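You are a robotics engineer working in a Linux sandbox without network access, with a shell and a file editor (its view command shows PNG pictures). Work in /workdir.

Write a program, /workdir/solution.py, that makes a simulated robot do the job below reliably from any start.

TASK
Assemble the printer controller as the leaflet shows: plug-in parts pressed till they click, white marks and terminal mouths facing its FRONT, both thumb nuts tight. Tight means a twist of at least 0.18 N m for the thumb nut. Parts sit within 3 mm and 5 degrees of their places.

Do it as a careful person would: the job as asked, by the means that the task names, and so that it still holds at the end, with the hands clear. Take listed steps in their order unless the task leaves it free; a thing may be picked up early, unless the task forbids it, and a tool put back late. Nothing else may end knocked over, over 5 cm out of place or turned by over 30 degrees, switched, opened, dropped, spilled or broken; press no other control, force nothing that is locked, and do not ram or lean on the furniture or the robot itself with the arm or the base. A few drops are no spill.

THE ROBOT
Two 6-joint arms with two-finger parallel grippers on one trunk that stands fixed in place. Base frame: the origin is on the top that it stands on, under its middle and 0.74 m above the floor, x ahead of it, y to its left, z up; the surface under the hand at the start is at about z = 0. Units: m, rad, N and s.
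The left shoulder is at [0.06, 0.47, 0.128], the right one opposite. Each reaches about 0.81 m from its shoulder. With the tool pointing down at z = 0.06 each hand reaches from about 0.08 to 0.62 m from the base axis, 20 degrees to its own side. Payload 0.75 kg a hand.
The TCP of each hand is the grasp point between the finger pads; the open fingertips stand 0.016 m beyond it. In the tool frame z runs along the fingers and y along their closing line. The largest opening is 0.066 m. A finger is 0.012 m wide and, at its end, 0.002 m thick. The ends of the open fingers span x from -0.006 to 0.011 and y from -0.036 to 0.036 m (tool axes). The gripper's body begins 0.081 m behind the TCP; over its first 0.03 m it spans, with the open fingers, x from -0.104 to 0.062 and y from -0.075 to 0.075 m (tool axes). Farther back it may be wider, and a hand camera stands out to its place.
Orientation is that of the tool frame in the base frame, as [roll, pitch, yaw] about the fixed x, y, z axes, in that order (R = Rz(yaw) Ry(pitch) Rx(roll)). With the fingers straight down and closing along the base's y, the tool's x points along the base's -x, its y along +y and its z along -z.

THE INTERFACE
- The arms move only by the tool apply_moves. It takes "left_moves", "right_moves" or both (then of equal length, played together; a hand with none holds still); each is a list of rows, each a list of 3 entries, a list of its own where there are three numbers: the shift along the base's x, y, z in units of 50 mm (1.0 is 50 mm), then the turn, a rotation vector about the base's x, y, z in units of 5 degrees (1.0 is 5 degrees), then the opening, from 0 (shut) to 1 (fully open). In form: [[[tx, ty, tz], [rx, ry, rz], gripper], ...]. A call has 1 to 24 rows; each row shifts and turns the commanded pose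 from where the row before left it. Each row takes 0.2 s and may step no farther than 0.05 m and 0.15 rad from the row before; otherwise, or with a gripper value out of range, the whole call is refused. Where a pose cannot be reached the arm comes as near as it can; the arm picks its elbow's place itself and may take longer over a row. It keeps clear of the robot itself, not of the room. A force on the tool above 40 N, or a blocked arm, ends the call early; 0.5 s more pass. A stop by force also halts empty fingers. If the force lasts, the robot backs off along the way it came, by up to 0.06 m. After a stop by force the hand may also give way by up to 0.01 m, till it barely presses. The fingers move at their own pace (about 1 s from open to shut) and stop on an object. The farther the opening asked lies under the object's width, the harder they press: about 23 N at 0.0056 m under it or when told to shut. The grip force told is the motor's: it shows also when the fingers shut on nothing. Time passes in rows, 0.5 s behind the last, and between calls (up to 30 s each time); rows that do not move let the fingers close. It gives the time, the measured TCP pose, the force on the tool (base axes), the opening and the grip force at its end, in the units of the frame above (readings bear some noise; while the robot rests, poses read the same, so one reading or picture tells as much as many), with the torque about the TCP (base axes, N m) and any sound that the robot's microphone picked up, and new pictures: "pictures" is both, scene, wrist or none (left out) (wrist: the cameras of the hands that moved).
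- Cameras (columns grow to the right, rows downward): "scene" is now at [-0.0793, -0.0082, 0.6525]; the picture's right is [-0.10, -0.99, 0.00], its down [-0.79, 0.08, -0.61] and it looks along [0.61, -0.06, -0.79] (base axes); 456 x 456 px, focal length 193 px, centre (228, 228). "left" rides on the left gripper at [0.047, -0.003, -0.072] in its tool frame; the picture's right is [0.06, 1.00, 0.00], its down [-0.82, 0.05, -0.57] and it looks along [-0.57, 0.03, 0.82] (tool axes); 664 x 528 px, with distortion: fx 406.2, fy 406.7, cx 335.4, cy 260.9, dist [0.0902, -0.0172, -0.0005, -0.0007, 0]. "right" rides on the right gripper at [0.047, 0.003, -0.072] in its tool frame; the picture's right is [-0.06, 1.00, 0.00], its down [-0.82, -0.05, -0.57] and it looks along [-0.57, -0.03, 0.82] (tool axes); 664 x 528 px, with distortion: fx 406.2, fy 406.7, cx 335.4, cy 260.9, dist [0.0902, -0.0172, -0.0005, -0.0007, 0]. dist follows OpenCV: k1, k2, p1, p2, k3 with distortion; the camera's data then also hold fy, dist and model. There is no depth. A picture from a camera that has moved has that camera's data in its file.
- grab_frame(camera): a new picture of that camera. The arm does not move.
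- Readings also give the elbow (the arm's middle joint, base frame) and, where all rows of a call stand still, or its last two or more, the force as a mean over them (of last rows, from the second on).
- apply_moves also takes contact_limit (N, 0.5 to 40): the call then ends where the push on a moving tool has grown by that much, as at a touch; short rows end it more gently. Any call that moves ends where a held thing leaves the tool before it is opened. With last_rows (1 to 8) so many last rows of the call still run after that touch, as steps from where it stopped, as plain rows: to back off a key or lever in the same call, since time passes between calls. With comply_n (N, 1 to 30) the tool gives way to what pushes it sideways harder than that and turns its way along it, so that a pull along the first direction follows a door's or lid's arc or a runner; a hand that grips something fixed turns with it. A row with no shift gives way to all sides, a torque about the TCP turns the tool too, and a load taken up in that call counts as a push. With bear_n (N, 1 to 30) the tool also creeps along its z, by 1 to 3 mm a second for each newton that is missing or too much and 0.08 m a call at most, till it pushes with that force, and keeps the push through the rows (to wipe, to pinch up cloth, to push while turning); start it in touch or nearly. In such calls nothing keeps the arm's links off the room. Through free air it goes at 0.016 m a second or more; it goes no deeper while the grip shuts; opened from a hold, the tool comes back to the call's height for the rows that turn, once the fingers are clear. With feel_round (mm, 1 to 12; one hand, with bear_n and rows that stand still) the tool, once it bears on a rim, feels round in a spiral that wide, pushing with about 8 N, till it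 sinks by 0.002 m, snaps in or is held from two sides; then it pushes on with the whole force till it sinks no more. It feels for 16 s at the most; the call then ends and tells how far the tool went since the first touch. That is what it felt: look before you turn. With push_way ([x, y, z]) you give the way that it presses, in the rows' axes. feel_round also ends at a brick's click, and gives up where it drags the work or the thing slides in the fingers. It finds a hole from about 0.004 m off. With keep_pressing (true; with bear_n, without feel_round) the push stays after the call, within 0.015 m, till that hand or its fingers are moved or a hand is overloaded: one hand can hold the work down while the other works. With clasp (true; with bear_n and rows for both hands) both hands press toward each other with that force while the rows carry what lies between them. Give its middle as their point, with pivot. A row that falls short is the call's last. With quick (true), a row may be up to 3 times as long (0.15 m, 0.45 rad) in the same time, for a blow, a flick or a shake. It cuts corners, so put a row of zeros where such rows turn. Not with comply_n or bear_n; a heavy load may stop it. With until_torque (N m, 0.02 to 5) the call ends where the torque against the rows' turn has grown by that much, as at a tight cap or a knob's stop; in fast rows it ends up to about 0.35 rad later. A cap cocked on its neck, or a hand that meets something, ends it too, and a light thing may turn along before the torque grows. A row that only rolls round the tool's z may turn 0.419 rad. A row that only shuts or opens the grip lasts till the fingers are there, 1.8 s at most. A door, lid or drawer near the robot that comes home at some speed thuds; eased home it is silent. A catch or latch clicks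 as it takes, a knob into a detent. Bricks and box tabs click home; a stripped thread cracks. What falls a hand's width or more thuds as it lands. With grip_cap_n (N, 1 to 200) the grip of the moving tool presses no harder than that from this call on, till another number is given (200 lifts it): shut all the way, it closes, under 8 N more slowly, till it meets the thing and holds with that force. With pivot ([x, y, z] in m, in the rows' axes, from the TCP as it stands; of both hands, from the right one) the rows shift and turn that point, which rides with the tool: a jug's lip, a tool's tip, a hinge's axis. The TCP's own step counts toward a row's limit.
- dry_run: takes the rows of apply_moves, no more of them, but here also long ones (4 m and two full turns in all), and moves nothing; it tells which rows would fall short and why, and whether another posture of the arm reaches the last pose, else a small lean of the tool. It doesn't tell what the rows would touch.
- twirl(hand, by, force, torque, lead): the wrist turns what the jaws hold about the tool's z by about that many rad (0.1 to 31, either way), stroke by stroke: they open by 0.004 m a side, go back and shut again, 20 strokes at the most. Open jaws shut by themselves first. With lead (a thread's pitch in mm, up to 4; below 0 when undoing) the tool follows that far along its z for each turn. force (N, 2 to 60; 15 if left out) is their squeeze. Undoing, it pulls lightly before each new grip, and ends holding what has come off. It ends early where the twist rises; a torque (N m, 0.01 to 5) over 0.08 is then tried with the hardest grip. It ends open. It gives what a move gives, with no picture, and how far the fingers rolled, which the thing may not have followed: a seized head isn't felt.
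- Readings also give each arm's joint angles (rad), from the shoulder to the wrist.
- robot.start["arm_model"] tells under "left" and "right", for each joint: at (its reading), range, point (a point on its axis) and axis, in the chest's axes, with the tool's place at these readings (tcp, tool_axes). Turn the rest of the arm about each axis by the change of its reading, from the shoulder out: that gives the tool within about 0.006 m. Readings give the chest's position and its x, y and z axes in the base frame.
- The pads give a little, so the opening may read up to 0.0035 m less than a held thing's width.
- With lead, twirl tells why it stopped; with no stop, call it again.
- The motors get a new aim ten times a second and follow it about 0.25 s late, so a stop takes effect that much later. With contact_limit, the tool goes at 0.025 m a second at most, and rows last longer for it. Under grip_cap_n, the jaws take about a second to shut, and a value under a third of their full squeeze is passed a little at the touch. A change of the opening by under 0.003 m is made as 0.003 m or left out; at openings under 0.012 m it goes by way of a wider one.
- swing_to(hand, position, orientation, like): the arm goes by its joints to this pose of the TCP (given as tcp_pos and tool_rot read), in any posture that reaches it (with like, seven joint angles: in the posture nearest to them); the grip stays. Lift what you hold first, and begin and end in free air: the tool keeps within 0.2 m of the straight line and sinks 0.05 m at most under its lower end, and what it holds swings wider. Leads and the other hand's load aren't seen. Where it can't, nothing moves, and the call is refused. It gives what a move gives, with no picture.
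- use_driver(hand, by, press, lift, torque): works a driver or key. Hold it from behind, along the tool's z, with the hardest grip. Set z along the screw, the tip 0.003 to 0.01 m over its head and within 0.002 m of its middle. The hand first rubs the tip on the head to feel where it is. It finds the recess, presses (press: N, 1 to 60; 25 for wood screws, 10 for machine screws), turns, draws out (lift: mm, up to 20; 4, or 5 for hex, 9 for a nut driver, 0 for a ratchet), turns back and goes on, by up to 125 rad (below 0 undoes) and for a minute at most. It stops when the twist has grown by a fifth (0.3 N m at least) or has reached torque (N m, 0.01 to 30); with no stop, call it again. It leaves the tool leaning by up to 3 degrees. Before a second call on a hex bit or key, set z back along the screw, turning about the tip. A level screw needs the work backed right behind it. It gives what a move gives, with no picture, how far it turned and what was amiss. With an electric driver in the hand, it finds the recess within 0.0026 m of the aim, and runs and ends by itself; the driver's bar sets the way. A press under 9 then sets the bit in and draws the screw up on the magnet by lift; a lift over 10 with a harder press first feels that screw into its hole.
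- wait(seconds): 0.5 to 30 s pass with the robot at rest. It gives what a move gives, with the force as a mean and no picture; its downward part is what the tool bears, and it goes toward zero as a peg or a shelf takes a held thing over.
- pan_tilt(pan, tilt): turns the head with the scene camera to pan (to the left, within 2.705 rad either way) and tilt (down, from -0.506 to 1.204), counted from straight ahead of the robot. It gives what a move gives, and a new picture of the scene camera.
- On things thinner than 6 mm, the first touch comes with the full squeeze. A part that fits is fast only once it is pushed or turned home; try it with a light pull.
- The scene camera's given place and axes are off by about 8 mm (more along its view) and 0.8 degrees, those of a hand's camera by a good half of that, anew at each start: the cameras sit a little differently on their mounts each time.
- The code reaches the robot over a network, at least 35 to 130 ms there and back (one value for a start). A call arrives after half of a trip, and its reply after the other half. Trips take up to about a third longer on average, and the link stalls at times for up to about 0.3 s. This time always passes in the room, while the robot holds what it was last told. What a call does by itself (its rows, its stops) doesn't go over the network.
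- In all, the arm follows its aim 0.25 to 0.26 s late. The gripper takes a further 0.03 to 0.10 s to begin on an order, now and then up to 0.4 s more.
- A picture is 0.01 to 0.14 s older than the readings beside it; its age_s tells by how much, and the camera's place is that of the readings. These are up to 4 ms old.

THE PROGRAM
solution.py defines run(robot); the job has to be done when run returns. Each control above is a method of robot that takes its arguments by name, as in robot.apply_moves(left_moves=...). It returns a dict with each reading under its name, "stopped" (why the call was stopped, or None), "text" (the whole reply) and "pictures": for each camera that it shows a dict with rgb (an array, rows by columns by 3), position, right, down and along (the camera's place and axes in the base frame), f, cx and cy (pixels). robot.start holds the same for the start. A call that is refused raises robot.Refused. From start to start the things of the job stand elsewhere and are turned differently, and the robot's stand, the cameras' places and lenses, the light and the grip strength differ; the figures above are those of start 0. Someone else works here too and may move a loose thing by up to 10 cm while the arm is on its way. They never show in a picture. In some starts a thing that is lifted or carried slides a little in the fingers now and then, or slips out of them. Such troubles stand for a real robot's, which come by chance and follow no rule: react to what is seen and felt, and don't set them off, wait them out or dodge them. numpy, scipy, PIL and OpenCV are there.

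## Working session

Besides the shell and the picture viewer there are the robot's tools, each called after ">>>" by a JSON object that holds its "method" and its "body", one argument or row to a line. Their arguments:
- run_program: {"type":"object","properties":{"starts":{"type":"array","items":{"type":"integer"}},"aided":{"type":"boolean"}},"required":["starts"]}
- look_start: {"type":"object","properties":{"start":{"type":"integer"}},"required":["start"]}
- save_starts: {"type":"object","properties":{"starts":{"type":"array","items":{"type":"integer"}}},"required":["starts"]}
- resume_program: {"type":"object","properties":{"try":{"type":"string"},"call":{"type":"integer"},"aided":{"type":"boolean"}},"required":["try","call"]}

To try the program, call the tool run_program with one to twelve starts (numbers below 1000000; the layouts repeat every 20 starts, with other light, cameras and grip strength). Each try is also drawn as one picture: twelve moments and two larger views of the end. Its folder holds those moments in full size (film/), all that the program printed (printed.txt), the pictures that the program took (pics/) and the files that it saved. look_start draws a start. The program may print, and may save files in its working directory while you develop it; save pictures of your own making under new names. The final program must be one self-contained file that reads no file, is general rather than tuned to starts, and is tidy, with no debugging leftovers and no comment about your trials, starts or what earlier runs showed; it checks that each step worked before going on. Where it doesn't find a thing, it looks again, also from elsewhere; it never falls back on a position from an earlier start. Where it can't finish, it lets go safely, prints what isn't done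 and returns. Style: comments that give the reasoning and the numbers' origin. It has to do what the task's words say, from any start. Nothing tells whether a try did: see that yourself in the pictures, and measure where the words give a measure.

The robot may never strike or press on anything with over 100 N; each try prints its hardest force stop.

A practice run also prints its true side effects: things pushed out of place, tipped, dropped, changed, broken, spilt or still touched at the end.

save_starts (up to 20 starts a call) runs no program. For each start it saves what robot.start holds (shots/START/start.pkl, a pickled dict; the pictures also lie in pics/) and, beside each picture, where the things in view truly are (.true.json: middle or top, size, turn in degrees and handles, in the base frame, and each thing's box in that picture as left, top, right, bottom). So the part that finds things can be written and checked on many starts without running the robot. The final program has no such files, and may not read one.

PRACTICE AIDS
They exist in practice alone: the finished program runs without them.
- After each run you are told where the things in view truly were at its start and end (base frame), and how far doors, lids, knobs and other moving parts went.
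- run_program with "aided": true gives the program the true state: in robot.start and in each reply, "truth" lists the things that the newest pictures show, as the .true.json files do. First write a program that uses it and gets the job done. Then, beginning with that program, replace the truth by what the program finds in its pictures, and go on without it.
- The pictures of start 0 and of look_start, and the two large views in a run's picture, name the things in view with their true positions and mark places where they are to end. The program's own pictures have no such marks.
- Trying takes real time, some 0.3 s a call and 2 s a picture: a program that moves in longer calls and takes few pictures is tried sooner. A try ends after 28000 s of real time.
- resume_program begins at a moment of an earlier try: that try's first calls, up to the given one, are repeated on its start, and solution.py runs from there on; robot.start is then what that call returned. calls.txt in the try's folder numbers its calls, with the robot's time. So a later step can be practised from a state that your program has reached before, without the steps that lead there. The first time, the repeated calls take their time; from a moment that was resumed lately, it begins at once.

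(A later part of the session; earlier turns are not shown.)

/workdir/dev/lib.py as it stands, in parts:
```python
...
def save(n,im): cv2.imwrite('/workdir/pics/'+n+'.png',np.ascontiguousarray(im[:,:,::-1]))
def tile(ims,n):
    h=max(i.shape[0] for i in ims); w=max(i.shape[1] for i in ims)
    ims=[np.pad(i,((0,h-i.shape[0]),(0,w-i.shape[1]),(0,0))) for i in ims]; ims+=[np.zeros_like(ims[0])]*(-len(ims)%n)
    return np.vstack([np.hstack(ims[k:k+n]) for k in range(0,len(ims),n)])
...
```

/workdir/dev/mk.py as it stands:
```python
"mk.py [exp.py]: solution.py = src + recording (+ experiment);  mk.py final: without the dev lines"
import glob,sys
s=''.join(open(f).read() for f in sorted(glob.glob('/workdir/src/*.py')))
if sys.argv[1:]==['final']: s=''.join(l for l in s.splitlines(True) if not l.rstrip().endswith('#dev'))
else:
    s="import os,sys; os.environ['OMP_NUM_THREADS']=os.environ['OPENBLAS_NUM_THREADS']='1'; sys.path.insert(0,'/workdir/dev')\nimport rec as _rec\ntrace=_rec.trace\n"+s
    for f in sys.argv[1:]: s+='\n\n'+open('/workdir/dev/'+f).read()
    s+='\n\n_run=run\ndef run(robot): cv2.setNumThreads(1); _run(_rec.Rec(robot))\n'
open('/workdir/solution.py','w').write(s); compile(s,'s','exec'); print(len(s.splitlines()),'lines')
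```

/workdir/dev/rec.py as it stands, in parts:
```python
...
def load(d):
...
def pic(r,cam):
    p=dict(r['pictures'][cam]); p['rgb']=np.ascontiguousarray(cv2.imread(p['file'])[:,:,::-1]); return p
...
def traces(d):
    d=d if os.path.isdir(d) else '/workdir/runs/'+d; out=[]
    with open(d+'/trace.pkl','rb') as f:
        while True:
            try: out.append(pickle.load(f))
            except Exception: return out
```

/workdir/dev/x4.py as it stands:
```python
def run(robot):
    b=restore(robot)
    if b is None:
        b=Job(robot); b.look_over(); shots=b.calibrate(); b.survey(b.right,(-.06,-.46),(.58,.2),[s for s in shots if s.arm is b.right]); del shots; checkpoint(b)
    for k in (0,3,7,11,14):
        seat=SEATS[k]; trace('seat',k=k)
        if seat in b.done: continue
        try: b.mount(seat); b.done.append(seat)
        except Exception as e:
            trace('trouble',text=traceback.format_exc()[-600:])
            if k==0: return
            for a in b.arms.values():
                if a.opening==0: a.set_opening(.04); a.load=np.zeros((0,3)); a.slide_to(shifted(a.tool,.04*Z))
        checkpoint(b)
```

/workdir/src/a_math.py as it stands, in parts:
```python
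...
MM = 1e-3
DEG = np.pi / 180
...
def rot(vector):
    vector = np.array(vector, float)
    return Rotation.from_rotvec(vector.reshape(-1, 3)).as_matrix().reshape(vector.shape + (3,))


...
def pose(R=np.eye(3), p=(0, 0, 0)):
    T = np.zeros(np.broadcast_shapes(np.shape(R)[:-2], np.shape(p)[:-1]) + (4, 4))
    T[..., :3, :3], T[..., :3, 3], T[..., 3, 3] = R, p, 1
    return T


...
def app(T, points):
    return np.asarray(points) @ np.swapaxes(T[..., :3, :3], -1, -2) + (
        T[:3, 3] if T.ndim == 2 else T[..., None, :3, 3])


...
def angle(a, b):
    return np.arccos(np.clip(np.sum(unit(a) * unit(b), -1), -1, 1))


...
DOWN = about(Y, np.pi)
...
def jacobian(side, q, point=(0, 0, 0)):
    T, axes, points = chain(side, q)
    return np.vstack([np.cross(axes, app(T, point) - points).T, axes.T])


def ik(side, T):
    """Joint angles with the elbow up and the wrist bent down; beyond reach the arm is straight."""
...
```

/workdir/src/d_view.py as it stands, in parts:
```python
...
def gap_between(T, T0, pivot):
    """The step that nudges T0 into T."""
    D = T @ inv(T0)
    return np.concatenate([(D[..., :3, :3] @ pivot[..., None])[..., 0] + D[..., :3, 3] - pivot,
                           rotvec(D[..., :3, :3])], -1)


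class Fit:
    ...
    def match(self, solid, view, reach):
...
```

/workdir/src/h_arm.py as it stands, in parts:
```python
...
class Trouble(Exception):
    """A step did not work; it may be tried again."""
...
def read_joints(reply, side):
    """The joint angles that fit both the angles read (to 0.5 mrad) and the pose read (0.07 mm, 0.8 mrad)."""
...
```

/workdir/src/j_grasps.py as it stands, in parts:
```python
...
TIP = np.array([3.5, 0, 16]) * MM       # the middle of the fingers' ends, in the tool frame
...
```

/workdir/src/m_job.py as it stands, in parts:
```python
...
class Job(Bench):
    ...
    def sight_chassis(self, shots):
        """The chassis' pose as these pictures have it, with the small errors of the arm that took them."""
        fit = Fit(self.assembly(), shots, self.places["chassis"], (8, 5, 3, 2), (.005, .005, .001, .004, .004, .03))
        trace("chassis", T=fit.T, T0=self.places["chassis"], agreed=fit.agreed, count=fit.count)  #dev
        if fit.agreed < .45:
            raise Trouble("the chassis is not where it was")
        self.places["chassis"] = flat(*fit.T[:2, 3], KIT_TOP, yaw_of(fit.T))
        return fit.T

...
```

```bash
cd /workdir && python dev/mk.py ck.py x4.py
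```

```text
1870 lines
```

>>> {"method": "run_program", "body": {
  "starts": [2,4,6],
  "aided": true
}}

```text
start 2: the program ran to its end; ended at 281 s after 108 calls; force stops 0; side effects: control main is still touched; picture: runs/019_start2/film.png
truly, at the start (base frame, m): controller chassis middle [0.348, 0.018, 0.042], turned -90.0 degrees; main board middle [0.282, 0.268, 0.031], turned -90.0 degrees; bridge pillar middle [0.47, 0.044, 0.026], turned -100.0 degrees; bridge pillar middle [0.393, -0.191, 0.026], turned 137.0 degrees; fan bridge middle [0.429, 0.267, 0.027], turned -90.0 degrees; motor driver middle [0.325, -0.114, 0.02], turned 80.0 degrees; motor driver middle [0.462, -0.029, 0.02], turned 141.0 degrees; motor driver middle [0.346, -0.292, 0.02], turned -77.0 degrees; motor driver middle [0.491, -0.323, 0.02], turned 12.0 degrees; motor driver middle [0.298, -0.382, 0.01], turned -109.0 degrees; network module middle [0.307, -0.157, 0.021], turned -90.0 degrees; flat fuse middle [0.404, -0.268, 0.012], turned 4.0 degrees; terminal block middle [0.206, -0.118, 0.016], turned -30.0 degrees; terminal block middle [0.244, -0.379, 0.007], turned 126.0 degrees; terminal block middle [0.212, -0.219, 0.016], turned -172.0 degrees; terminal block middle [0.163, -0.211, 0.007], turned -97.0 degrees
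truly, at the end (base frame, m): controller chassis middle [0.348, 0.018, 0.042], turned -90.0 degrees; main board middle [0.35, 0.017, 0.101], turned -90.0 degrees; bridge pillar middle [0.47, 0.044, 0.026], turned -100.0 degrees; fan bridge middle [0.429, 0.267, 0.027], turned -90.0 degrees; motor driver middle [0.325, -0.114, 0.02], turned 80.0 degrees; motor driver middle [0.346, -0.292, 0.02], turned -77.0 degrees; motor driver middle [0.491, -0.323, 0.02], turned 12.0 degrees; motor driver middle [0.298, -0.382, 0.01], turned -109.0 degrees; network module middle [0.307, -0.157, 0.021], turned -90.0 degrees; flat fuse middle [0.404, -0.268, 0.012], turned 4.0 degrees; flat fuse middle [0.337, -0.244, 0.012], turned 19.0 degrees; terminal block middle [0.206, -0.118, 0.016], turned -30.0 degrees; terminal block middle [0.244, -0.379, 0.007], turned 126.0 degrees; terminal block middle [0.212, -0.219, 0.016], turned -172.0 degrees; terminal block middle [0.163, -0.211, 0.007], turned -97.0 degrees; thumb nut middle [0.442, -0.248, 0.017], turned -90.0 degrees

start 4: the program ran to its end; ended at 271 s after 106 calls; force stops 0; side effects: control main is still touched; picture: runs/019_start4/film.png
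truly, at the start (base frame, m): controller chassis middle [0.299, 0.038, 0.042], turned -90.0 degrees; main board middle [0.231, 0.287, 0.031], turned -90.0 degrees; bridge pillar middle [0.432, -0.132, 0.026], turned -38.0 degrees; bridge pillar middle [0.427, -0.08, 0.026], turned 19.0 degrees; fan bridge middle [0.378, 0.288, 0.027], turned -90.0 degrees; motor driver middle [0.349, -0.105, 0.021], turned 116.0 degrees; motor driver middle [0.425, -0.033, 0.02], turned -15.0 degrees; motor driver middle [0.324, -0.209, 0.022], turned -90.0 degrees; motor driver middle [0.441, -0.249, 0.02], turned 105.0 degrees; motor driver middle [0.292, -0.327, 0.02], turned -126.0 degrees; network module middle [0.261, -0.107, 0.018], turned -93.0 degrees; terminal block middle [0.045, -0.086, 0.007], turned 46.0 degrees; terminal block middle [0.125, -0.301, 0.009], turned 147.0 degrees; terminal block middle [0.028, -0.203, 0.007], turned -42.0 degrees; terminal block middle [0.157, -0.26, 0.016], turned 11.0 degrees; thumb nut middle [0.393, -0.19, 0.017], turned 105.0 degrees
truly, at the end (base frame, m): controller chassis middle [0.299, 0.038, 0.042], turned -90.0 degrees; main board middle [0.3, 0.037, 0.102], turned -90.0 degrees; fan bridge middle [0.378, 0.288, 0.027], turned -90.0 degrees; motor driver middle [0.324, -0.209, 0.022], turned -90.0 degrees; motor driver middle [0.441, -0.249, 0.02], turned 105.0 degrees; motor driver middle [0.292, -0.327, 0.02], turned -126.0 degrees; network module middle [0.261, -0.107, 0.018], turned -93.0 degrees; terminal block middle [0.045, -0.086, 0.007], turned 46.0 degrees; terminal block middle [0.028, -0.203, 0.007], turned -42.0 degrees; terminal block middle [0.157, -0.26, 0.016], turned 11.0 degrees; thumb nut middle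 [0.393, -0.19, 0.017], turned 105.0 degrees; thumb nut middle [0.385, -0.291, 0.017], turned 85.0 degrees; controller kit board middle [0.294, 0.038, 0.01], turned -90.0 degrees; controller leaflet middle [0.566, 0.084, 0.133], turned -90.0 degrees

start 6: the program ran to its end; ended at 268 s after 112 calls; force stops 0; side effects: control main is still touched; picture: runs/019_start6/film.png
truly, at the start (base frame, m): controller chassis middle [0.345, 0.0, 0.042], turned -90.0 degrees; main board middle [0.278, 0.25, 0.031], turned -90.0 degrees; bridge pillar middle [0.479, 0.113, 0.026], turned -99.0 degrees; bridge pillar middle [0.342, -0.13, 0.026], turned 153.0 degrees; fan bridge middle [0.425, 0.25, 0.027], turned -90.0 degrees; motor driver middle [0.478, -0.189, 0.02], turned -155.0 degrees; motor driver middle [0.458, -0.012, 0.02], turned -126.0 degrees; motor driver middle [0.521, -0.27, 0.01], turned 156.0 degrees; motor driver middle [0.394, -0.319, 0.02], turned -118.0 degrees; motor driver middle [0.374, -0.367, 0.02], turned 56.0 degrees; network module middle [0.482, -0.101, 0.018], turned 165.0 degrees; flat fuse middle [0.292, -0.382, 0.006], turned -108.0 degrees; flat fuse middle [0.332, -0.224, 0.012], turned -36.0 degrees; terminal block middle [0.108, -0.118, 0.007], turned 92.0 degrees; terminal block middle [0.066, -0.272, 0.007], turned 0.0 degrees; terminal block middle [0.203, -0.385, 0.007], turned -58.0 degrees
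truly, at the end (base frame, m): controller chassis middle [0.345, 0.0, 0.042], turned -90.0 degrees; main board middle [0.347, -0.002, 0.102], turned -90.0 degrees; fan bridge middle [0.425, 0.25, 0.027], turned -90.0 degrees; motor driver middle [0.478, -0.189, 0.02], turned -155.0 degrees; motor driver middle [0.394, -0.319, 0.02], turned -118.0 degrees; motor driver middle [0.374, -0.367, 0.02], turned 56.0 degrees; flat fuse middle [0.292, -0.382, 0.006], turned -108.0 degrees; flat fuse middle [0.332, -0.224, 0.012], turned -36.0 degrees; terminal block middle [0.108, -0.118, 0.007], turned 92.0 degrees; terminal block middle [0.066, -0.272, 0.007], turned 0.0 degrees; terminal block middle [0.203, -0.385, 0.007], turned -58.0 degrees; thumb nut middle [0.454, -0.248, 0.017], turned -120.0 degrees; thumb nut middle [0.44, -0.325, 0.017], turned -90.0 degrees; controller kit board middle [0.34, 0.0, 0.01], turned -90.0 degrees; controller leaflet middle [0.618, -0.007, 0.133], turned -92.0 degrees
```

```bash
cd /workdir && cat > dev/tv.py <<'E'
"tv.py run [from_n [to_n]]: the trace in short"
from lib import *
import re
def g6(T,T0=np.eye(4),pivot=None):
    g=gap_between(T,T0,T0[:3,3] if pivot is None else pivot); return '[%5.1f %5.1f %5.1f | %5.1f %5.1f %5.1f]'%(*g[:3]/MM,*g[3:]/DEG)
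def said(t):
    return ' '.join(l for l in t.splitlines() if not re.match(r'(clock|left_|right_|chest|head|truth|picture|camera)',l))[:330]
if __name__=='__main__':
  run=sys.argv[1]; lo=int(sys.argv[2]) if len(sys.argv)>2 else 0; hi=int(sys.argv[3]) if len(sys.argv)>3 else 1e9
  for t in traces(run):
    k,n=t['kind'],t['n']
    if not lo<=n<=hi or k in('send','settle','rejected','calibrated'): continue
    if k=='ckpt': print(n,'ckpt',t['done'])
    elif k=='stock': print(n,'stock',t['shots'],'; '.join('%s %.0f,%.0f t%.0f w%.2f a%.2f l%.1f'%(p[0][:8],*p[1][:2,3]/MM,angle(p[1][:3,2],Z)/DEG,*p[2:]) for p in t['parts']))
    elif k=='move': print(n,'move',t['name'],t['side'],'final' if t['final'] else 'via','cost %.1f tilt %.0f lean %.0f/%.0f w %.1f gap %.1f'%(t['cost'],t['tilt']/DEG,angle((t['start']@t['grasp'])[:3,2],-Z)/DEG,angle((t['end']@t['grasp'])[:3,2],-Z)/DEG,t['width']/MM,t['gap']/MM),'tip',app(t['grasp'],TIP)/MM,'y',t['grasp'][:3,1])
    elif k in('before','held','chassis'): print(n,k,g6(t['T'],t['T0']),'a %.2f n %d'%(t['agreed'],t['count']),'w %.1f'%(t['width']/MM) if 'width' in t else '')
    elif k=='gripped': print(n,k,'%.1f of %.1f'%(t['width']/MM,t['due']/MM),t['slip'][:3]/MM)
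    elif k=='state': print(n,t['what'],g6(t['T']),t['stopped'] or '',said(t['text']))
    elif k=='result': print(n,k,g6(t['T']),'a %.2f'%t['agreed'])
    else: print(n,k,*[(a,np.round(b,4)) if isinstance(b,(float,np.ndarray)) else b for a,b in t.items() if a not in('kind','n')])
E
cd dev; for s in 2 4 6; do python tv.py 019_start$s; done; python - <<'E'
from lib import *
print([t for t in traces('019_start2') if t['kind']=='send'][-1]['reply'][:1500])
E
```

```text
94 stock 31 terminal 219,-232 t92 w1.15 a0.73 l1.0; terminal 179,-215 t93 w1.06 a0.77 l1.0; terminal 219,-111 t89 w1.03 a0.71 l0.3; terminal 239,-388 t89 w0.88 a0.74 l0.3; red fuse 419,-272 t91 w0.96 a0.78 l0.4; motor dr 331,-118 t0 w0.92 a0.80 l0.3; motor dr 351,-296 t1 w0.91 a0.79 l0.4; motor dr 496,-328 t0 w0.91 a0.84 l0.3; motor dr 469,-34 t0 w0.95 a0.81 l0.4; motor dr 305,-376 t105 w0.43 a0.77 l0.2; blue fus 352,-245 t93 w0.74 a0.76 l0.3; thumb nu 446,-312 t1 w0.74 a0.79 l0.4; thumb nu 447,-252 t1 w0.89 a0.83 l0.4; pillar 478,39 t180 w1.03 a0.89 l1.0; pillar 399,-195 t180 w0.85 a0.89 l1.0; pillar -66,179 t41 w0.78 a0.44 l0.2; pillar -51,215 t120 w0.87 a0.44 l0.1
95 ckpt 0
95 seat 0
95 move main board left final cost 0.0 tilt 0 lean 0/0 w 36.2 gap 3.5 tip [ 0.  -0.6 10. ] y [-1.  0.  0.]
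100 before [ -0.3   0.4   0.2 |   0.1   0.0   0.1] a 0.75 n 1655 
104 gripped 35.2 of 36.2 [-0.   -0.    0.03]
106 held [ -0.3  -0.0  -0.3 |  -0.1  -0.2  -0.2] a 0.67 n 1340 w 35.2
108 held [ -0.0   0.0  -0.0 |   0.0  -0.0   0.0] a 0.67 n 1343 w 35.2
108 chassis [  0.0   0.0   0.0 |   0.0   0.0   0.0] a 0.00 n 0 
108 trouble Traceback (most recent call last):
  File "solution.py", line 1860, in run
    try: b.mount(seat); b.done.append(seat)
         ~~~~~~~^^^^^^
  File "solution.py", line 1832, in mount
    return self.insert(seat, move, held)
           ~~~~~~~~~~~^^^^^^^^^^^^^^^^^^
  File "solution.py", line 1778, in insert
    place = self.place_of(seat, self.sight_chassis([shot])) @ way
                                ~~~~~~~~~~~~~~~~~~^^^^^^^^
  File "solution.py", line 1681, in sight_chassis
    raise Trouble("the chassis is not where it was")
<run_path>.Trouble: the chassis is not where it was

93 stock 31 terminal 156,-252 t89 w0.93 a0.59 l0.1; terminal 36,-196 t90 w0.94 a0.75 l0.3; terminal 132,-312 t89 w0.64 a0.64 l0.3; terminal 38,-80 t88 w0.96 a0.82 l0.4; red fuse 305,-192 t93 w0.73 a0.71 l1.0; motor dr 325,-211 t1 w0.74 a0.75 l0.1; motor dr 442,-251 t1 w0.73 a0.74 l1.0; motor dr 293,-329 t5 w0.89 a0.74 l0.4; motor dr 349,-107 t7 w0.97 a0.78 l0.4; motor dr 426,-34 t1 w0.86 a0.82 l0.4; blue fus 250,-298 t86 w0.75 a0.79 l0.5; network  262,-109 t2 w0.53 a0.81 l1.0; thumb nu 386,-293 t1 w0.82 a0.74 l0.2; thumb nu 395,-191 t2 w0.44 a0.71 l0.2; pillar 428,-81 t180 w0.96 a0.88 l1.0; pillar 433,-133 t180 w0.81 a0.93 l1.0
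94 ckpt 0
94 seat 0
94 move main board left final cost 0.0 tilt 0 lean 0/0 w 36.2 gap 3.5 tip [ 0.  -0.6 10. ] y [-1.  0.  0.]
97 before [ -0.3   0.2   0.4 |  -0.1  -0.0   0.1] a 0.75 n 1668 
102 gripped 35.4 of 36.2 [ 0.36 -0.    0.02]
104 held [  0.1   0.1  -0.5 |   0.1  -0.1   0.1] a 0.66 n 1389 w 35.4
106 held [  0.0   0.0   0.0 |   0.0   0.0   0.0] a 0.67 n 1374 w 35.4
106 chassis [  0.0   0.0   0.0 |   0.0   0.0   0.0] a 0.00 n 0 
106 trouble Traceback (most recent call last):
  File "solution.py", line 1860, in run
    try: b.mount(seat); b.done.append(seat)
         ~~~~~~~^^^^^^
  File "solution.py", line 1832, in mount
    return self.insert(seat, move, held)
           ~~~~~~~~~~~^^^^^^^^^^^^^^^^^^
  File "solution.py", line 1778, in insert
    place = self.place_of(seat, self.sight_chassis([shot])) @ way
                                ~~~~~~~~~~~~~~~~~~^^^^^^^^
  File "solution.py", line 1681, in sight_chassis
    raise Trouble("the chassis is not where it was")
<run_path>.Trouble: the chassis is not where it was

97 stock 33 terminal 67,-259 t89 w0.93 a0.67 l1.0; terminal 168,-270 t178 w0.73 a0.70 l0.1; terminal 95,-115 t93 w0.89 a0.76 l0.3; terminal 213,-376 t87 w1.27 a0.88 l0.2; red fuse 286,-382 t66 w0.64 a0.71 l0.4; motor dr 457,-6 t1 w0.80 a0.74 l0.4; motor dr 395,-314 t1 w0.92 a0.76 l0.4; motor dr 375,-361 t6 w0.75 a0.69 l0.2; motor dr 478,-183 t1 w0.86 a0.80 l0.3; blue fus 340,-225 t83 w0.84 a0.76 l1.0; motor dr 514,-260 t100 w0.25 a0.57 l0.2; thumb nu 454,-242 t1 w0.78 a0.73 l0.3; thumb nu 441,-319 t1 w0.51 a0.75 l0.4; pillar 342,-125 t178 w0.73 a0.79 l1.0; pillar 476,119 t1 w0.82 a0.79 l1.0
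98 ckpt 0
98 seat 0
98 move main board left final cost 0.0 tilt 0 lean 0/0 w 36.2 gap 3.5 tip [ 0.  -0.6 10. ] y [-1.  0.  0.]
103 before [  0.1  -0.2   0.1 |  -0.0   0.1  -0.0] a 0.75 n 1512 
108 gripped 35.2 of 36.2 [-0.58  0.   -0.08]
110 held [ -0.2   0.2  -0.7 |  -0.2  -0.3   0.1] a 0.65 n 1150 w 35.2
112 held [ -0.0   0.0  -0.0 |  -0.0  -0.1   0.0] a 0.63 n 1120 w 35.2
112 chassis [  0.0   0.0   0.0 |   0.0   0.0   0.0] a 0.00 n 0 
112 trouble Traceback (most recent call last):
  File "solution.py", line 1860, in run
    try: b.mount(seat); b.done.append(seat)
         ~~~~~~~^^^^^^
  File "solution.py", line 1832, in mount
    return self.insert(seat, move, held)
           ~~~~~~~~~~~^^^^^^^^^^^^^^^^^^
  File "solution.py", line 1778, in insert
    place = self.place_of(seat, self.sight_chassis([shot])) @ way
                                ~~~~~~~~~~~~~~~~~~^^^^^^^^
  File "solution.py", line 1681, in sight_chassis
    raise Trouble("the chassis is not where it was")
<run_path>.Trouble: the chassis is not where it was

clock: 280.6
left_tcp_pos: [0.3584, 0.027, 0.1148]
left_tool_rot: [3.06, -0.009, -3.094]
left_wrist_force: [-7.1, 11.8, -3.8]
left_mean force: [-8.01, 12.03, -2.89]
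left_ft_torque: [0.12, 0.21, 0.0]
left_grip_width: 0.0352
left_grasp_force: 33.1
left_joint angles: [0.991, 0.757, 0.0, 0.785, -0.033, 1.676, 1.033]
left_elbow: [0.197, 0.2621, 0.305]
right_tcp_pos: [0.3005, -0.4697, 0.2509]
right_tool_rot: [-3.129, -0.012, 3.129]
right_wrist_force: [-0.3, -0.4, 0.9]
right_mean force: [-0.67, 0.48, 0.82]
right_ft_torque: [-0.02, 0.06, 0.01]
right_grip_width: 0.066
right_grasp_force: 0.0
right_joint angles: [0.012, -0.38, 0.0, 1.878, -0.012, 1.658, 0.023]
right_elbow: [0.0041, -0.4709, 0.4292]
left joints allow a turn about the tool's z of: [4.014, -1.92]
chest position: [0.0002, -0.0, 0.1281]
chest axes: [[1.0, 0.0, 0.0], [0.0, 1.0, 0.0], [0.0, 0.0, 1.0]]
head pan, tilt: [0.0, 1.049]
```

```bash
cd /workdir && python - <<'E'
s=open('src/m_job.py').read()
s=s.replace('''        if fit.agreed < .45:
            raise Trouble("the chassis is not where it was")''','''        if fit.count < 150:
            return self.places["chassis"]
        if fit.agreed < .4:
            raise Trouble("the chassis is not where it was")''')
open('src/m_job.py','w').write(s)
E
python dev/mk.py ck.py x4.py; sed -n 93,97p runs/019_start2/calls.txt | cut -c1-200
```

```text
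1872 lines
93 240.4 s apply_moves
94 241.2 s apply_moves
95 250.6 s wait
96 255.4 s apply_moves
97 259.2 s apply_moves
```

>>> {"method": "resume_program", "body": {
  "try": "019_start2",
  "call": 95,
  "aided": true
}}

```text
start 2: the program ran to its end; ended at 802 s after 279 calls; force stops 1, the hardest at 41 N; side effects: none; picture: runs/020_start2/film.png
truly, at the start (base frame, m): controller chassis middle [0.348, 0.018, 0.042], turned -90.0 degrees; main board middle [0.282, 0.268, 0.031], turned -90.0 degrees; bridge pillar middle [0.47, 0.044, 0.026], turned -100.0 degrees; bridge pillar middle [0.393, -0.191, 0.026], turned 137.0 degrees; fan bridge middle [0.429, 0.267, 0.027], turned -90.0 degrees; motor driver middle [0.325, -0.114, 0.02], turned 80.0 degrees; motor driver middle [0.462, -0.029, 0.02], turned 141.0 degrees; motor driver middle [0.346, -0.292, 0.02], turned -77.0 degrees; motor driver middle [0.491, -0.323, 0.02], turned 12.0 degrees; motor driver middle [0.298, -0.382, 0.01], turned -109.0 degrees; network module middle [0.307, -0.157, 0.021], turned -90.0 degrees; flat fuse middle [0.404, -0.268, 0.012], turned 4.0 degrees; terminal block middle [0.206, -0.118, 0.016], turned -30.0 degrees; terminal block middle [0.244, -0.379, 0.007], turned 126.0 degrees; terminal block middle [0.212, -0.219, 0.016], turned -172.0 degrees; terminal block middle [0.163, -0.211, 0.007], turned -97.0 degrees
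truly, at the end (base frame, m): controller chassis middle [0.35, 0.017, 0.042], turned -90.0 degrees; main board middle [0.351, 0.017, 0.035], turned -90.0 degrees; bridge pillar middle [0.438, -0.119, 0.016], turned -127.0 degrees; bridge pillar middle [0.394, -0.191, 0.026], turned 137.0 degrees; fan bridge middle [0.429, 0.267, 0.027], turned -90.0 degrees; motor driver middle [0.326, -0.114, 0.02], turned 80.0 degrees; motor driver middle [0.462, -0.029, 0.02], turned 141.0 degrees; motor driver middle [0.346, -0.292, 0.02], turned -77.0 degrees; motor driver middle [0.298, -0.382, 0.01], turned -109.0 degrees; network module middle [0.308, -0.157, 0.021], turned -90.0 degrees; flat fuse middle [0.349, -0.03, 0.039], turned 90.0 degrees; flat fuse middle [0.338, -0.244, 0.012], turned 19.0 degrees; terminal block middle [0.207, -0.118, 0.016], turned -30.0 degrees; terminal block middle [0.244, -0.379, 0.007], turned 126.0 degrees; terminal block middle [0.163, -0.211, 0.007], turned -97.0 degrees; thumb nut middle [0.442, -0.248, 0.017], turned -90.0 degrees
restored 0.00041231056256178794
```

```bash
cd /workdir/dev && python tv.py 020_start2 | cut -c1-420; ls ../runs/020_start2 | head; ls ../runs/020_start2/pics | wc -l
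```

```text
0 ckpt 0
0 seat 0
0 move main board left final cost 0.0 tilt 0 lean 0/0 w 36.2 gap 3.5 tip [ 0.  -0.6 10. ] y [-1.  0.  0.]
5 before [ -0.2   0.2   0.2 |   0.0  -0.1   0.0] a 0.77 n 1651 
9 gripped 35.2 of 36.2 [-0.13 -0.   -0.08]
11 held [ -0.0   0.0  -0.9 |  -0.2  -0.0   0.1] a 0.69 n 1338 w 35.2
13 held [  0.0   0.0  -0.0 |   0.0  -0.0   0.0] a 0.67 n 1326 w 35.2
13 chassis [  0.0   0.0   0.0 |   0.0   0.0   0.0] a 0.00 n 0 
19 held [  0.0  -0.0  -0.0 |  -0.0  -0.0  -0.0] a 0.69 n 1328 w 35.2
19 chassis [  0.0   0.0   0.0 |   0.0   0.0   0.0] a 0.00 n 0 
22 hover [  0.2  -0.1  52.0 |   0.2  -0.0  -0.1]  left joints allow a turn about the tool's z of: [4.014, -1.92]
23 lowered [ -1.0  -0.7  44.0 |   0.1   0.1  -0.0]  left joints allow a turn about the tool's z of: [4.014, -1.92]
23 x [ -1.0  -0.7  44.0 |   0.1   0.1  -0.0]  left joints allow a turn about the tool's z of: [4.014, -1.92]
23 x [ -1.0  -0.7  44.0 |   0.1   0.1  -0.0]  left joints allow a turn about the tool's z of: [4.014, -1.92]
24 down [ -1.0  -0.8   1.1 |   0.1  -0.2  -0.0]  left joints allow a turn about the tool's z of: [4.014, -1.92]
25 held [ -0.0   0.0   0.0 |  -0.0  -0.0  -0.0] a 0.67 n 1321 w 35.2
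25 seen [ -1.0  -0.8   1.0 |   0.1  -0.2  -0.0]  left joints allow a turn about the tool's z of: [4.014, -1.92]
31 chassis [  0.5   0.2   0.0 |   0.0  -0.6  -0.1] a 0.68 n 1967 
31 result [ -0.7  -0.9   0.1 |  -0.6  -0.1   0.1] a 0.78
32 ckpt 1
32 seat 3
40 stock 3 motor dr 498,-327 t14 w0.71 a0.58 l0.1
40 move motor driver right final cost 0.2 tilt 14 lean 6/7 w 14.7 gap 3.5 tip [ 1.96  1.4  10.71] y [0. 1. 0.]
43 before [  0.4  -0.0  -0.2 |  -1.5  -0.8  -0.2] a 0.72 n 695 
50 gripped 13.9 of 14.7 [ 0.52 -0.   -0.78]
52 held [  0.2  -0.0   0.1 |  -0.1   2.0   0.1] a 0.33 n 269 w 13.9
55 held [  0.2  -0.1   0.0 |   0.1   0.6   0.1] a 0.37 n 268 w 13.9
55 chassis [ -0.2  -0.6   0.3 |  -0.0  -0.1  -0.1] a 0.63 n 1170 
65 held [  0.4   0.0   0.1 |  -0.1   1.1   0.0] a 0.47 n 270 w 13.9
65 chassis [  0.4  -0.4   1.4 |  -0.2  -0.1   0.0] a 0.43 n 868 
75 hover [ -0.1  -0.1   4.6 |   0.4   0.6   0.1]  right joints allow a turn about the tool's z of: [0.524, -5.411]
76 lowered [  0.2  -0.7   5.7 |  -0.0  -0.0  -0.0]  right joints allow a turn about the tool's z of: [0.524, -5.411]
77 felt [ -1.1   0.2   1.3 |  -0.1   0.6   1.5]  right joints allow a turn about the tool's z of: [0.524, -5.411] the right tool went since the first touch: [0.0009, 0.0007, -0.0015]
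79 pressed [ -3.9   1.1  -2.0 |   0.7   1.8   1.8]  right joints allow a turn about the tool's z of: [0.524, -5.411] heard: snap
80 held [ -0.2   0.2  -0.5 |  -0.1   1.3   0.2] a 0.65 n 268 w 13.9
80 seen [ -3.9   1.4  -1.6 |   0.8   3.1   1.6]  right joints allow a turn about the tool's z of: [0.524, -5.411]
87 chassis [  1.5   0.5   0.5 |   0.0  -0.3   0.1] a 0.65 n 3302 
87 result [  0.9   0.5   1.9 |   1.2  -3.4   0.1] a 0.56
88 ckpt 2
88 seat 7
94 stock 3 red fuse 419,-272 t88 w0.71 a0.66 l1.0
94 move red fuse right via cost 6.9 tilt 88 lean 6/0 w 19.0 gap 3.5 tip [-1.5  0.  15.5] y [0. 1. 0.]
96 before [  0.2  -0.3  -0.4 |   0.2   0.6  -0.0] a 0.77 n 201 
101 gripped 17.8 of 19.0 [ 0.17 -0.    0.74]
103 held [ -0.1   0.1  -0.5 |  -0.1  -2.3  -0.0] a 0.57 n 138 w 17.8
105 held [ -0.5  -0.0   0.2 |  -0.2   2.2   0.3] a 0.68 n 139 w 18.0
116 stock 3 red fuse 248,5 t82 w0.96 a0.67 l1.0
116 move red fuse left final cost 3.6 tilt 82 lean 37/45 w 19.0 gap 3.5 tip [ 0.71  0.   13.71] y [ 0. -1. -0.]
120 before [ -0.3   0.5  -0.2 |   0.2  -0.1   0.0] a 0.65 n 186 
127 gripped 17.8 of 19.0 [-0.91  0.    0.44]
129 held [  0.3  -0.0  -0.2 |   0.0   1.9   0.0] a 0.70 n 142 w 17.8
132 held [ -0.1  -0.0  -0.0 |  -0.0  -0.3   0.1] a 0.59 n 143 w 17.8
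132 chassis [ -0.5   1.4   0.1 |   0.2  -0.5  -0.0] a 0.63 n 866 
138 held [ -0.0  -0.0  -0.0 |  -0.1  -0.2   0.1] a 0.68 n 142 w 17.8
138 chassis [ -0.2   0.2   0.1 |   0.0  -0.4   0.1] a 0.52 n 1024 
144 hover [  0.1  -0.0   9.1 |  -0.0  -0.2   0.3]  left joints allow a turn about the tool's z of: [1.571, -4.363]
145 lowered [ -0.4  -0.3   5.7 |  -0.4   0.1  -0.2]  left joints allow a turn about the tool's z of: [1.571, -4.363]
146 felt [ -5.1   0.3  -2.3 |  -0.3   3.3  -1.0] stopped in row 5 (left hand): it sank and bears again, or is held from two sides; the commanded pose is now the measured one left joints allow a turn about the tool's z of: [1.396, -4.538] the left tool went since the first touch: [-0.0008, -0.003, -0.0077] stopped in row 5 (left hand): it sank and bears again, or is held from two sides; the commanded pose is now the m
148 pressed [ -8.8  -0.4  -2.3 |  -0.7   5.2  -1.4] stopped in row 8 (left hand): the force on the tool passed its limit at 41 N (the readings are from after the stop); the commanded pose is now the measured one left joints allow a turn about the tool's z of: [1.396, -4.712] stops so far: 1, the hardest at 41 N stopped in row 8 (left hand): the force on the tool passed its limit at 41 N (the readings are from after t
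149 held [  0.9  -0.0   0.5 |   0.0  -0.5  -0.1] a 0.24 n 119 w 17.8
149 seen [ -8.6  -0.4  -3.3 |  -0.6   5.7  -1.4]  left joints allow a turn about the tool's z of: [1.396, -4.712] stops so far: 1, the hardest at 41 N
155 chassis [  1.1  -1.1  -0.0 |  -0.1  -0.3  -0.1] a 0.61 n 3112 
155 result [ -3.0   1.5  -1.0 |   5.2   6.3  -2.8] a 0.51
156 ckpt 3
156 seat 11
164 stock 3 terminal 220,-232 t84 w0.92 a0.58 l0.3
164 move terminal block right via cost 4.0 tilt 84 lean 32/52 w 18.0 gap 3.5 tip [-0.   -1.19 14.09] y [ 1. -0. -0.]
167 before [ -0.7  -0.3  -0.3 |   0.7  -0.2  -0.1] a 0.60 n 210 
171 gripped 16.9 of 18.0 [-0.22 -0.   -0.5 ]
173 held [ -0.1   0.3   0.3 |   0.0  -1.2   0.0] a 0.44 n 144 w 16.9
176 held [  0.2   0.0  -0.6 |  -0.0   2.3   0.0] a 0.53 n 126 w 16.9
194 stock 3 terminal 238,2 t1 w0.68 a0.64 l0.2
194 move terminal block left final cost 0.0 tilt 1 lean 1/1 w 13.0 gap 3.5 tip [ 2.5  -0.02 11.  ] y [0. 1. 0.]
197 before [ -0.2   1.1  -0.1 |   0.8  -0.8   0.3] a 0.64 n 193 
206 gripped 11.9 of 13.0 [ 0.85 -0.   -0.41]
208 held [ -0.5  -0.1  -0.1 |  -0.1  -0.1  -0.1] a 0.52 n 128 w 11.9
211 held [  0.1   0.0   0.3 |  -0.0  -1.6   0.0] a 0.69 n 142 w 11.9
211 chassis [  0.2  -0.2   0.5 |  -0.2  -0.3  -0.1] a 0.68 n 1263 
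217 held [  0.0  -0.1   0.1 |   0.0   0.1  -0.1] a 0.69 n 144 w 11.9
217 chassis [ -0.3   0.1  -0.0 |  -0.1  -0.2   0.1] a 0.65 n 1053 
219 hover [ -0.3  -0.0   9.3 |  -0.1   0.3  -0.1]  left joints allow a turn about the tool's z of: [2.618, -3.491] stops so far: 1, the hardest at 41 N
220 lowered [ -0.4   0.1   4.4 |   0.0   0.1   0.1]  left joints allow a turn about the tool's z of: [2.618, -3.491] stops so far: 1, the hardest at 41 N
221 felt [  1.1   0.5   1.3 |   0.1  -0.9   0.6]  left joints allow a turn about the tool's z of: [2.618, -3.491] the left tool went since the first touch: [0.0004, -0.0001, 0.0] stops so far: 1, the hardest at 41 N
223 pressed [  3.3   0.8  -4.3 |   0.4  -1.7   1.0]  left joints allow a turn about the tool's z of: [2.618, -3.491] heard: snap stops so far: 1, the hardest at 41 N
224 held [  0.1   0.4  -0.1 |   0.0  -0.2   0.2] a 0.38 n 134 w 11.9
224 seen [  3.4   1.2  -4.3 |   0.4  -2.0   0.8]  left joints allow a turn about the tool's z of: [2.618, -3.491] stops so far: 1, the hardest at 41 N
231 chassis [  1.6  -0.9   0.5 |  -0.1  -0.4   0.2] a 0.58 n 3181 
231 result [  0.3   0.0  -1.2 |   0.4  -0.0   1.6] a 0.69
232 ckpt 4
232 seat 14
238 stock 3 pillar 478,40 t0 w1.02 a0.81 l1.0
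238 move pillar left final cost 0.6 tilt 0 lean 23/23 w 14.1 gap 3.5 tip [-3.84  0.   28.74] y [0. 1. 0.]
241 before [ -0.2   0.0   0.0 |  -0.4  -0.3   0.0] a 0.58 n 223 
253 gripped 12.8 of 14.1 [-0.64 -0.   -0.91]
255 held [ -0.9   0.4  -0.1 |   0.4   1.7  -0.2] a 0.45 n 117 w 12.8
257 held [ -0.1  -0.0   0.0 |   0.2   0.1  -0.1] a 0.55 n 116 w 12.8
257 chassis [  0.2  -0.2  -0.1 |  -0.0   0.0   0.1] a 0.51 n 169 
262 held [ -0.0  -0.1  -0.1 |   0.0  -0.0  -0.0] a 0.40 n 116 w 12.8
262 chassis [ -0.0  -0.7  -0.3 |  -0.0   0.1   0.0] a 0.67 n 292 
268 hover [  0.2   0.0 -50.2 |  -0.0   0.1  -0.2]  left joints allow a turn about the tool's z of: [3.316, -2.618] stops so far: 1, the hardest at 41 N
269 lowered [  0.1   0.1 -50.1 |   0.1  -0.2  -0.1]  left joints allow a turn about the tool's z of: [3.316, -2.618] stops so far: 1, the hardest at 41 N
269 x [  0.1   0.1 -50.1 |   0.1  -0.2  -0.1]  left joints allow a turn about the tool's z of: [3.316, -2.618] stops so far: 1, the hardest at 41 N
269 x [  0.1   0.1 -50.1 |   0.1  -0.2  -0.1]  left joints allow a turn about the tool's z of: [3.316, -2.618] stops so far: 1, the hardest at 41 N
270 down [ -1.1  -0.5 -92.2 |  -0.0  -0.2   0.3]  left joints allow a turn about the tool's z of: [3.316, -2.618] stops so far: 1, the hardest at 41 N
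271 held [ -0.1   0.1   0.1 |   0.0   0.3  -0.0] a 0.59 n 116 w 12.8
271 seen [ -1.3  -0.5 -92.1 |   0.0   0.1   0.3]  left joints allow a turn about the tool's z of: [3.316, -2.618] stops so far: 1, the hardest at 41 N
278 chassis [  0.0   0.1   0.4 |   0.1  -0.2  -0.2] a 0.52 n 1430 
278 result [ -0.9   0.5   1.4 |  -4.2  -0.7  -2.6] a 0.20
279 ckpt 5
calls.txt
film
film.png
pics
printed.txt
rec.pkl
solution.py
trace.pkl
124
```

```bash
cd /workdir/dev && cat > r2.py <<'E'
from lib import *
L=load('020_start2')
for n in (76,77,78,79,87,145,146,148,155,220,221,223,231):
    r=L[n]; h='right' if n<100 else 'left'
    print(n,r['clock'],r[h+'_wrist_force'],r.get(h+'_mean force'),r[h+'_tcp_pos'],[ (t['name'][:8],np.round(np.array(t['centre'])*1e3,1).tolist(),t['yaw'],np.round(np.array(t['size'])*1e3,1).tolist()) for t in r.get('truth',[]) if abs(t['centre'][0]-.35)<.07 and abs(t['centre'][1]-.017)<.1] if n in(78,87,155,231) else '')
ims=[]
for n in (78,87,147,155,222,231):
    r=L[n]; 
    for h in r['pictures']: ims.append(cv2.resize(pic(r,h)['rgb'],None,fx=.75,fy=.75,interpolation=cv2.INTER_AREA))
save('a',tile(ims,2))
print(L[87]['truth'][0])
E
python r2.py
```

```text
76 381.4 [-5.6, -8.8, -1.0] None [0.3908, 0.0087, 0.0597] 
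77 398.9 [-6.7, -10.0, 13.1] [-0.13, -3.91, 11.4] [0.3918, 0.0097, 0.0552] 
78 399.7 [-5.7, -9.2, 12.5] [-5.67, -9.77, 13.05] [0.3919, 0.0097, 0.0552] [('controll', [348.0, 18.0, 42.0], -90.0, [216.0, 148.0, 66.0]), ('main boa', [348.0, 19.0, 35.0], -90.0, [192.0, 124.0, 24.0]), ('motor dr', [390.0, 17.0, 40.0], -90.0, [21.0, 25.0, 21.0])]
79 403.3 [-4.1, -8.7, 31.5] [-3.49, -6.72, 28.18] [0.3924, 0.012, 0.0517] 
87 421.8 [10.6, 17.4, 1.0] [10.87, 17.67, 0.72] [0.3698, 0.0093, 0.0787] [('controll', [348.0, 19.0, 42.0], -90.0, [216.0, 148.0, 66.0]), ('main boa', [349.0, 18.0, 35.0], -90.0, [192.0, 124.0, 24.0]), ('motor dr', [391.0, 18.0, 37.0], -89.0, [21.0, 25.0, 21.0])]
145 528.3 [-3.2, 3.7, 4.8] None [0.3428, -0.0151, 0.0526] 
146 536.7 [-1.4, 1.8, 0.6] [-1.21, 1.35, 14.32] [0.3419, -0.0196, 0.0454] 
148 539.6 [-2.0, 1.0, -0.2] [-7.29, 12.89, 14.07] [0.3424, -0.0231, 0.0457] 
155 552.2 [-3.5, 9.4, 0.2] [-2.69, 9.9, -0.68] [0.3266, -0.0276, 0.0806] [('controll', [348.0, 19.0, 42.0], -90.0, [216.0, 148.0, 66.0]), ('main boa', [349.0, 18.0, 35.0], -90.0, [192.0, 124.0, 24.0]), ('motor dr', [391.0, 17.0, 37.0], -89.0, [21.0, 25.0, 21.0]), ('flat fus', [347.0, -30.0, 39.0], 90.0, [6.0, 19.0, 19.0])]
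220 674.0 [1.6, -4.8, 3.0] None [0.3129, 0.0054, 0.0542] 
221 691.6 [-8.5, 9.9, 11.9] [-2.55, 0.47, 10.32] [0.3133, 0.0043, 0.0509] 
223 696.0 [-6.7, 7.2, 30.7] [-8.09, 7.76, 27.2] [0.3134, 0.0026, 0.0452] 
231 716.3 [-7.1, 8.9, -1.6] [-7.01, 10.06, -1.57] [0.3248, 0.0134, 0.0838] [('controll', [350.0, 18.0, 42.0], -90.0, [216.0, 148.0, 66.0]), ('main boa', [351.0, 17.0, 35.0], -90.0, [192.0, 124.0, 24.0]), ('motor dr', [393.0, 17.0, 37.0], -89.0, [21.0, 25.0, 21.0]), ('flat fus', [349.0, -30.0, 39.0], 90.0, [6.0, 19.0, 19.0]), ('terminal', [307.0, -1.0, 37.0], -90.0, [18.0, 13.0, 22.0])]
{'name': 'controller chassis', 'centre': [0.348, 0.019, 0.042], 'size': [0.216, 0.148, 0.066], 'yaw': -90.0, 'tilt': 0, 'foot_top_z': [0.009, 0.075]}
```

View /workdir/pics/a.png

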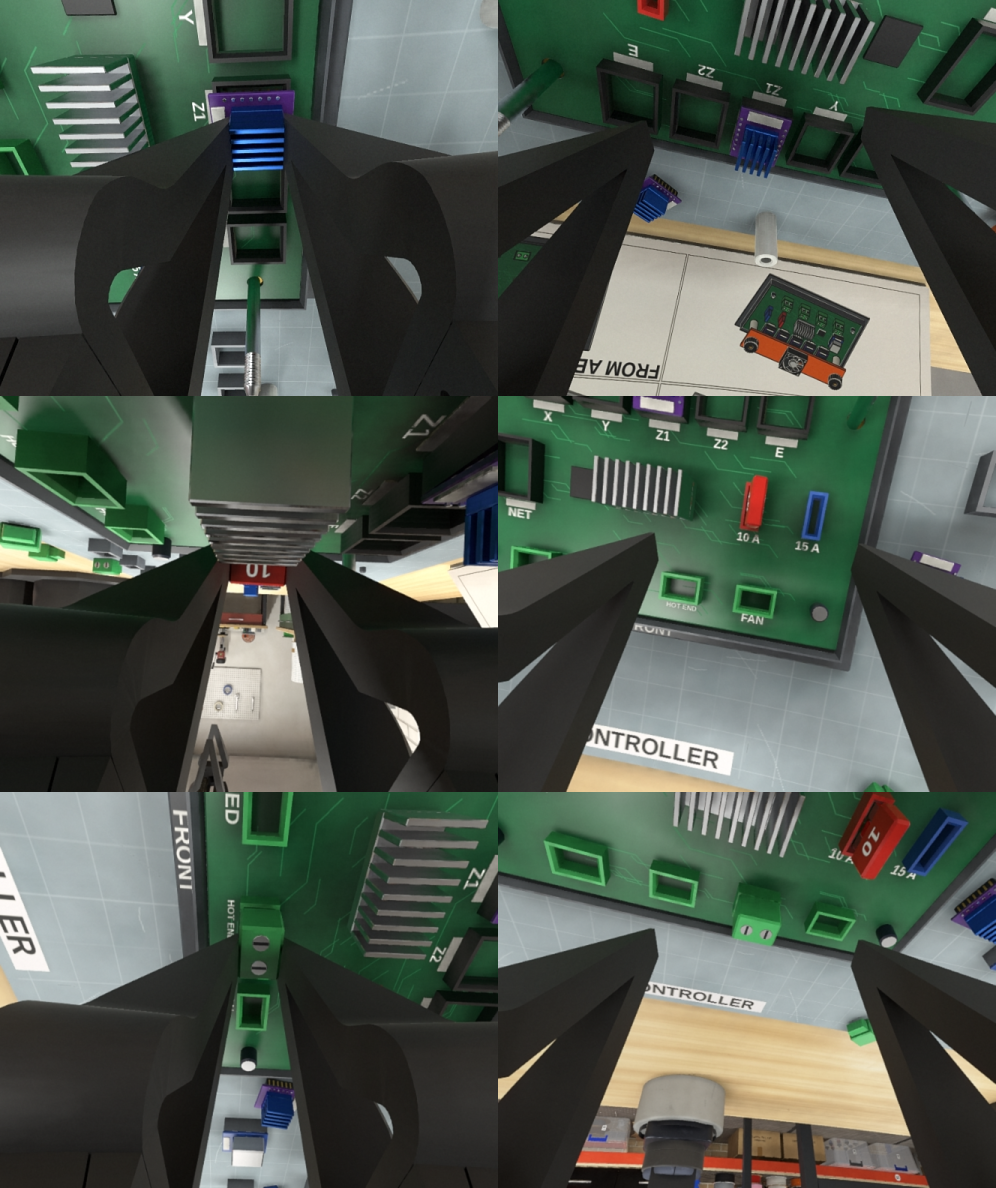

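```bash
cd /workdir/dev && cat > r3.py <<'E'
from lib import *
for run in ('019_start2','019_start4','019_start6'):
  L=load(run); print(run,'real %.0f s, cpu %.0f s, sim %.0f'%(L[-1]['real']-L[0]['real'],L[-1]['cpu'],L[-1]['clock']))
  for h in('left','right'):
    C=pose(DOWN,np.array(L[0][h+'_tcp_pos'])+.005*Z); S=[];Tq=[];Q=[]
    for r in L[1:]:
        rows=r['kw'].get(h+'_moves')
        if not rows: continue
        for t,w,g in rows: C=pose(rot(np.array(w)*5*DEG)@C[:3,:3],C[:3,3]+np.array(t)*.05)
        q=read_joints(r,h); F=np.r_[r.get(h+'_mean force') or r[h+'_wrist_force'],r[h+'_ft_torque']]
        S.append(C); Tq.append(jacobian(h,q).T@F); Q.append(q)
    S,Tq,Q=map(np.array,(S,Tq,Q)); R0=np.swapaxes(DOWN,0,1)
    def res(x):
        Cs=pose(S[:,:3,:3]@rot(x[3:6]),S[:,:3,3]+x[:3]); return (ik(h,Cs)-Q)*x[6:12]+x[12:18]+Tq
    w=1/np.array([.2,.2,.15,.02,.1,.02])
    o=least_squares(lambda x:np.r_[(res(x)*w).ravel(),x[:6]*100],np.r_[np.zeros(6),[100]*6,np.zeros(6)],loss='soft_l1',x_scale='jac')
    print(h,len(Q),'K',o.x[6:12],'off',o.x[12:18],'c0',o.x[:6]*1e3,'rms',res(o.x).std(0),'tau sd',Tq.std(0))
L=load('020_start2'); print('real %.0f s, cpu %.0f s, sim %.0f'%(L[-1]['real']-L[0]['real'],L[-1]['cpu'],L[-1]['clock']-L[0]['clock']))
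E
python r3.py
```

```text
019_start2 real 219 s, cpu 28 s, sim 281
left 30 K [  0.78  -2.51  14.68  -1.23 -15.07  -0.19] off [ 0.12  0.44  1.6  -0.06 -2.12 -0.01] c0 [ 38.31 -20.62 -54.74  16.66  18.58  -0.01] rms [0.48 0.87 1.23 0.17 1.06 0.02] tau sd [0.48 0.89 2.1  0.17 1.58 0.02]
right 74 K [  6.7  -14.55 261.03   0.87 -80.26  -0.54] off [-0.05 -0.37  1.89 -0.04  0.01 -0.  ] c0 [-0.51 -0.22  0.69 -2.41 -1.9  -0.  ] rms [0.73 0.86 1.1  0.23 1.96 0.03] tau sd [0.74 0.88 2.51 0.23 2.01 0.03]
019_start4 real 217 s, cpu 29 s, sim 271
left 31 K [  25.54   15.66  172.19   34.2  -114.65    0.36] off [ 0.34  0.17  2.19 -0.05 -0.43 -0.  ] c0 [-0.79 -2.31  5.1   0.45 -2.53  0.  ] rms [0.63 0.93 0.86 0.17 1.15 0.04] tau sd [0.64 0.94 2.26 0.18 1.48 0.04]
right 71 K [ 0.5   0.27  6.84 -0.88 -5.37 -0.01] off [-0.16 -0.23  1.27 -0.02 -0.92  0.01] c0 [ 2.08 14.32  0.98  5.94 -1.18 -0.  ] rms [0.64 0.67 2.1  0.24 1.71 0.04] tau sd [0.64 0.67 2.31 0.23 1.82 0.04]
019_start6 real 214 s, cpu 30 s, sim 268
left 30 K [   1.05    2.36   97.43   -0.75 -111.55    1.59] off [-0.    0.16  2.05  0.02 -1.55  0.02] c0 [  1.76  -2.92   0.98  -5.5  -12.76  -0.01] rms [0.63 1.21 0.82 0.17 0.98 0.04] tau sd [0.63 1.2  2.66 0.17 1.92 0.05]
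right 78 K [ 14.38  -2.15 249.24   3.59 -66.39   0.79] off [ 0.16 -0.25  2.36 -0.02 -0.14 -0.01] c0 [ 0.41  0.14 -0.   -1.   -2.48  0.  ] rms [0.47 0.69 1.34 0.18 1.57 0.03] tau sd [0.48 0.69 2.21 0.18 1.65 0.03]
real 762 s, cpu 24 s, sim 552
```

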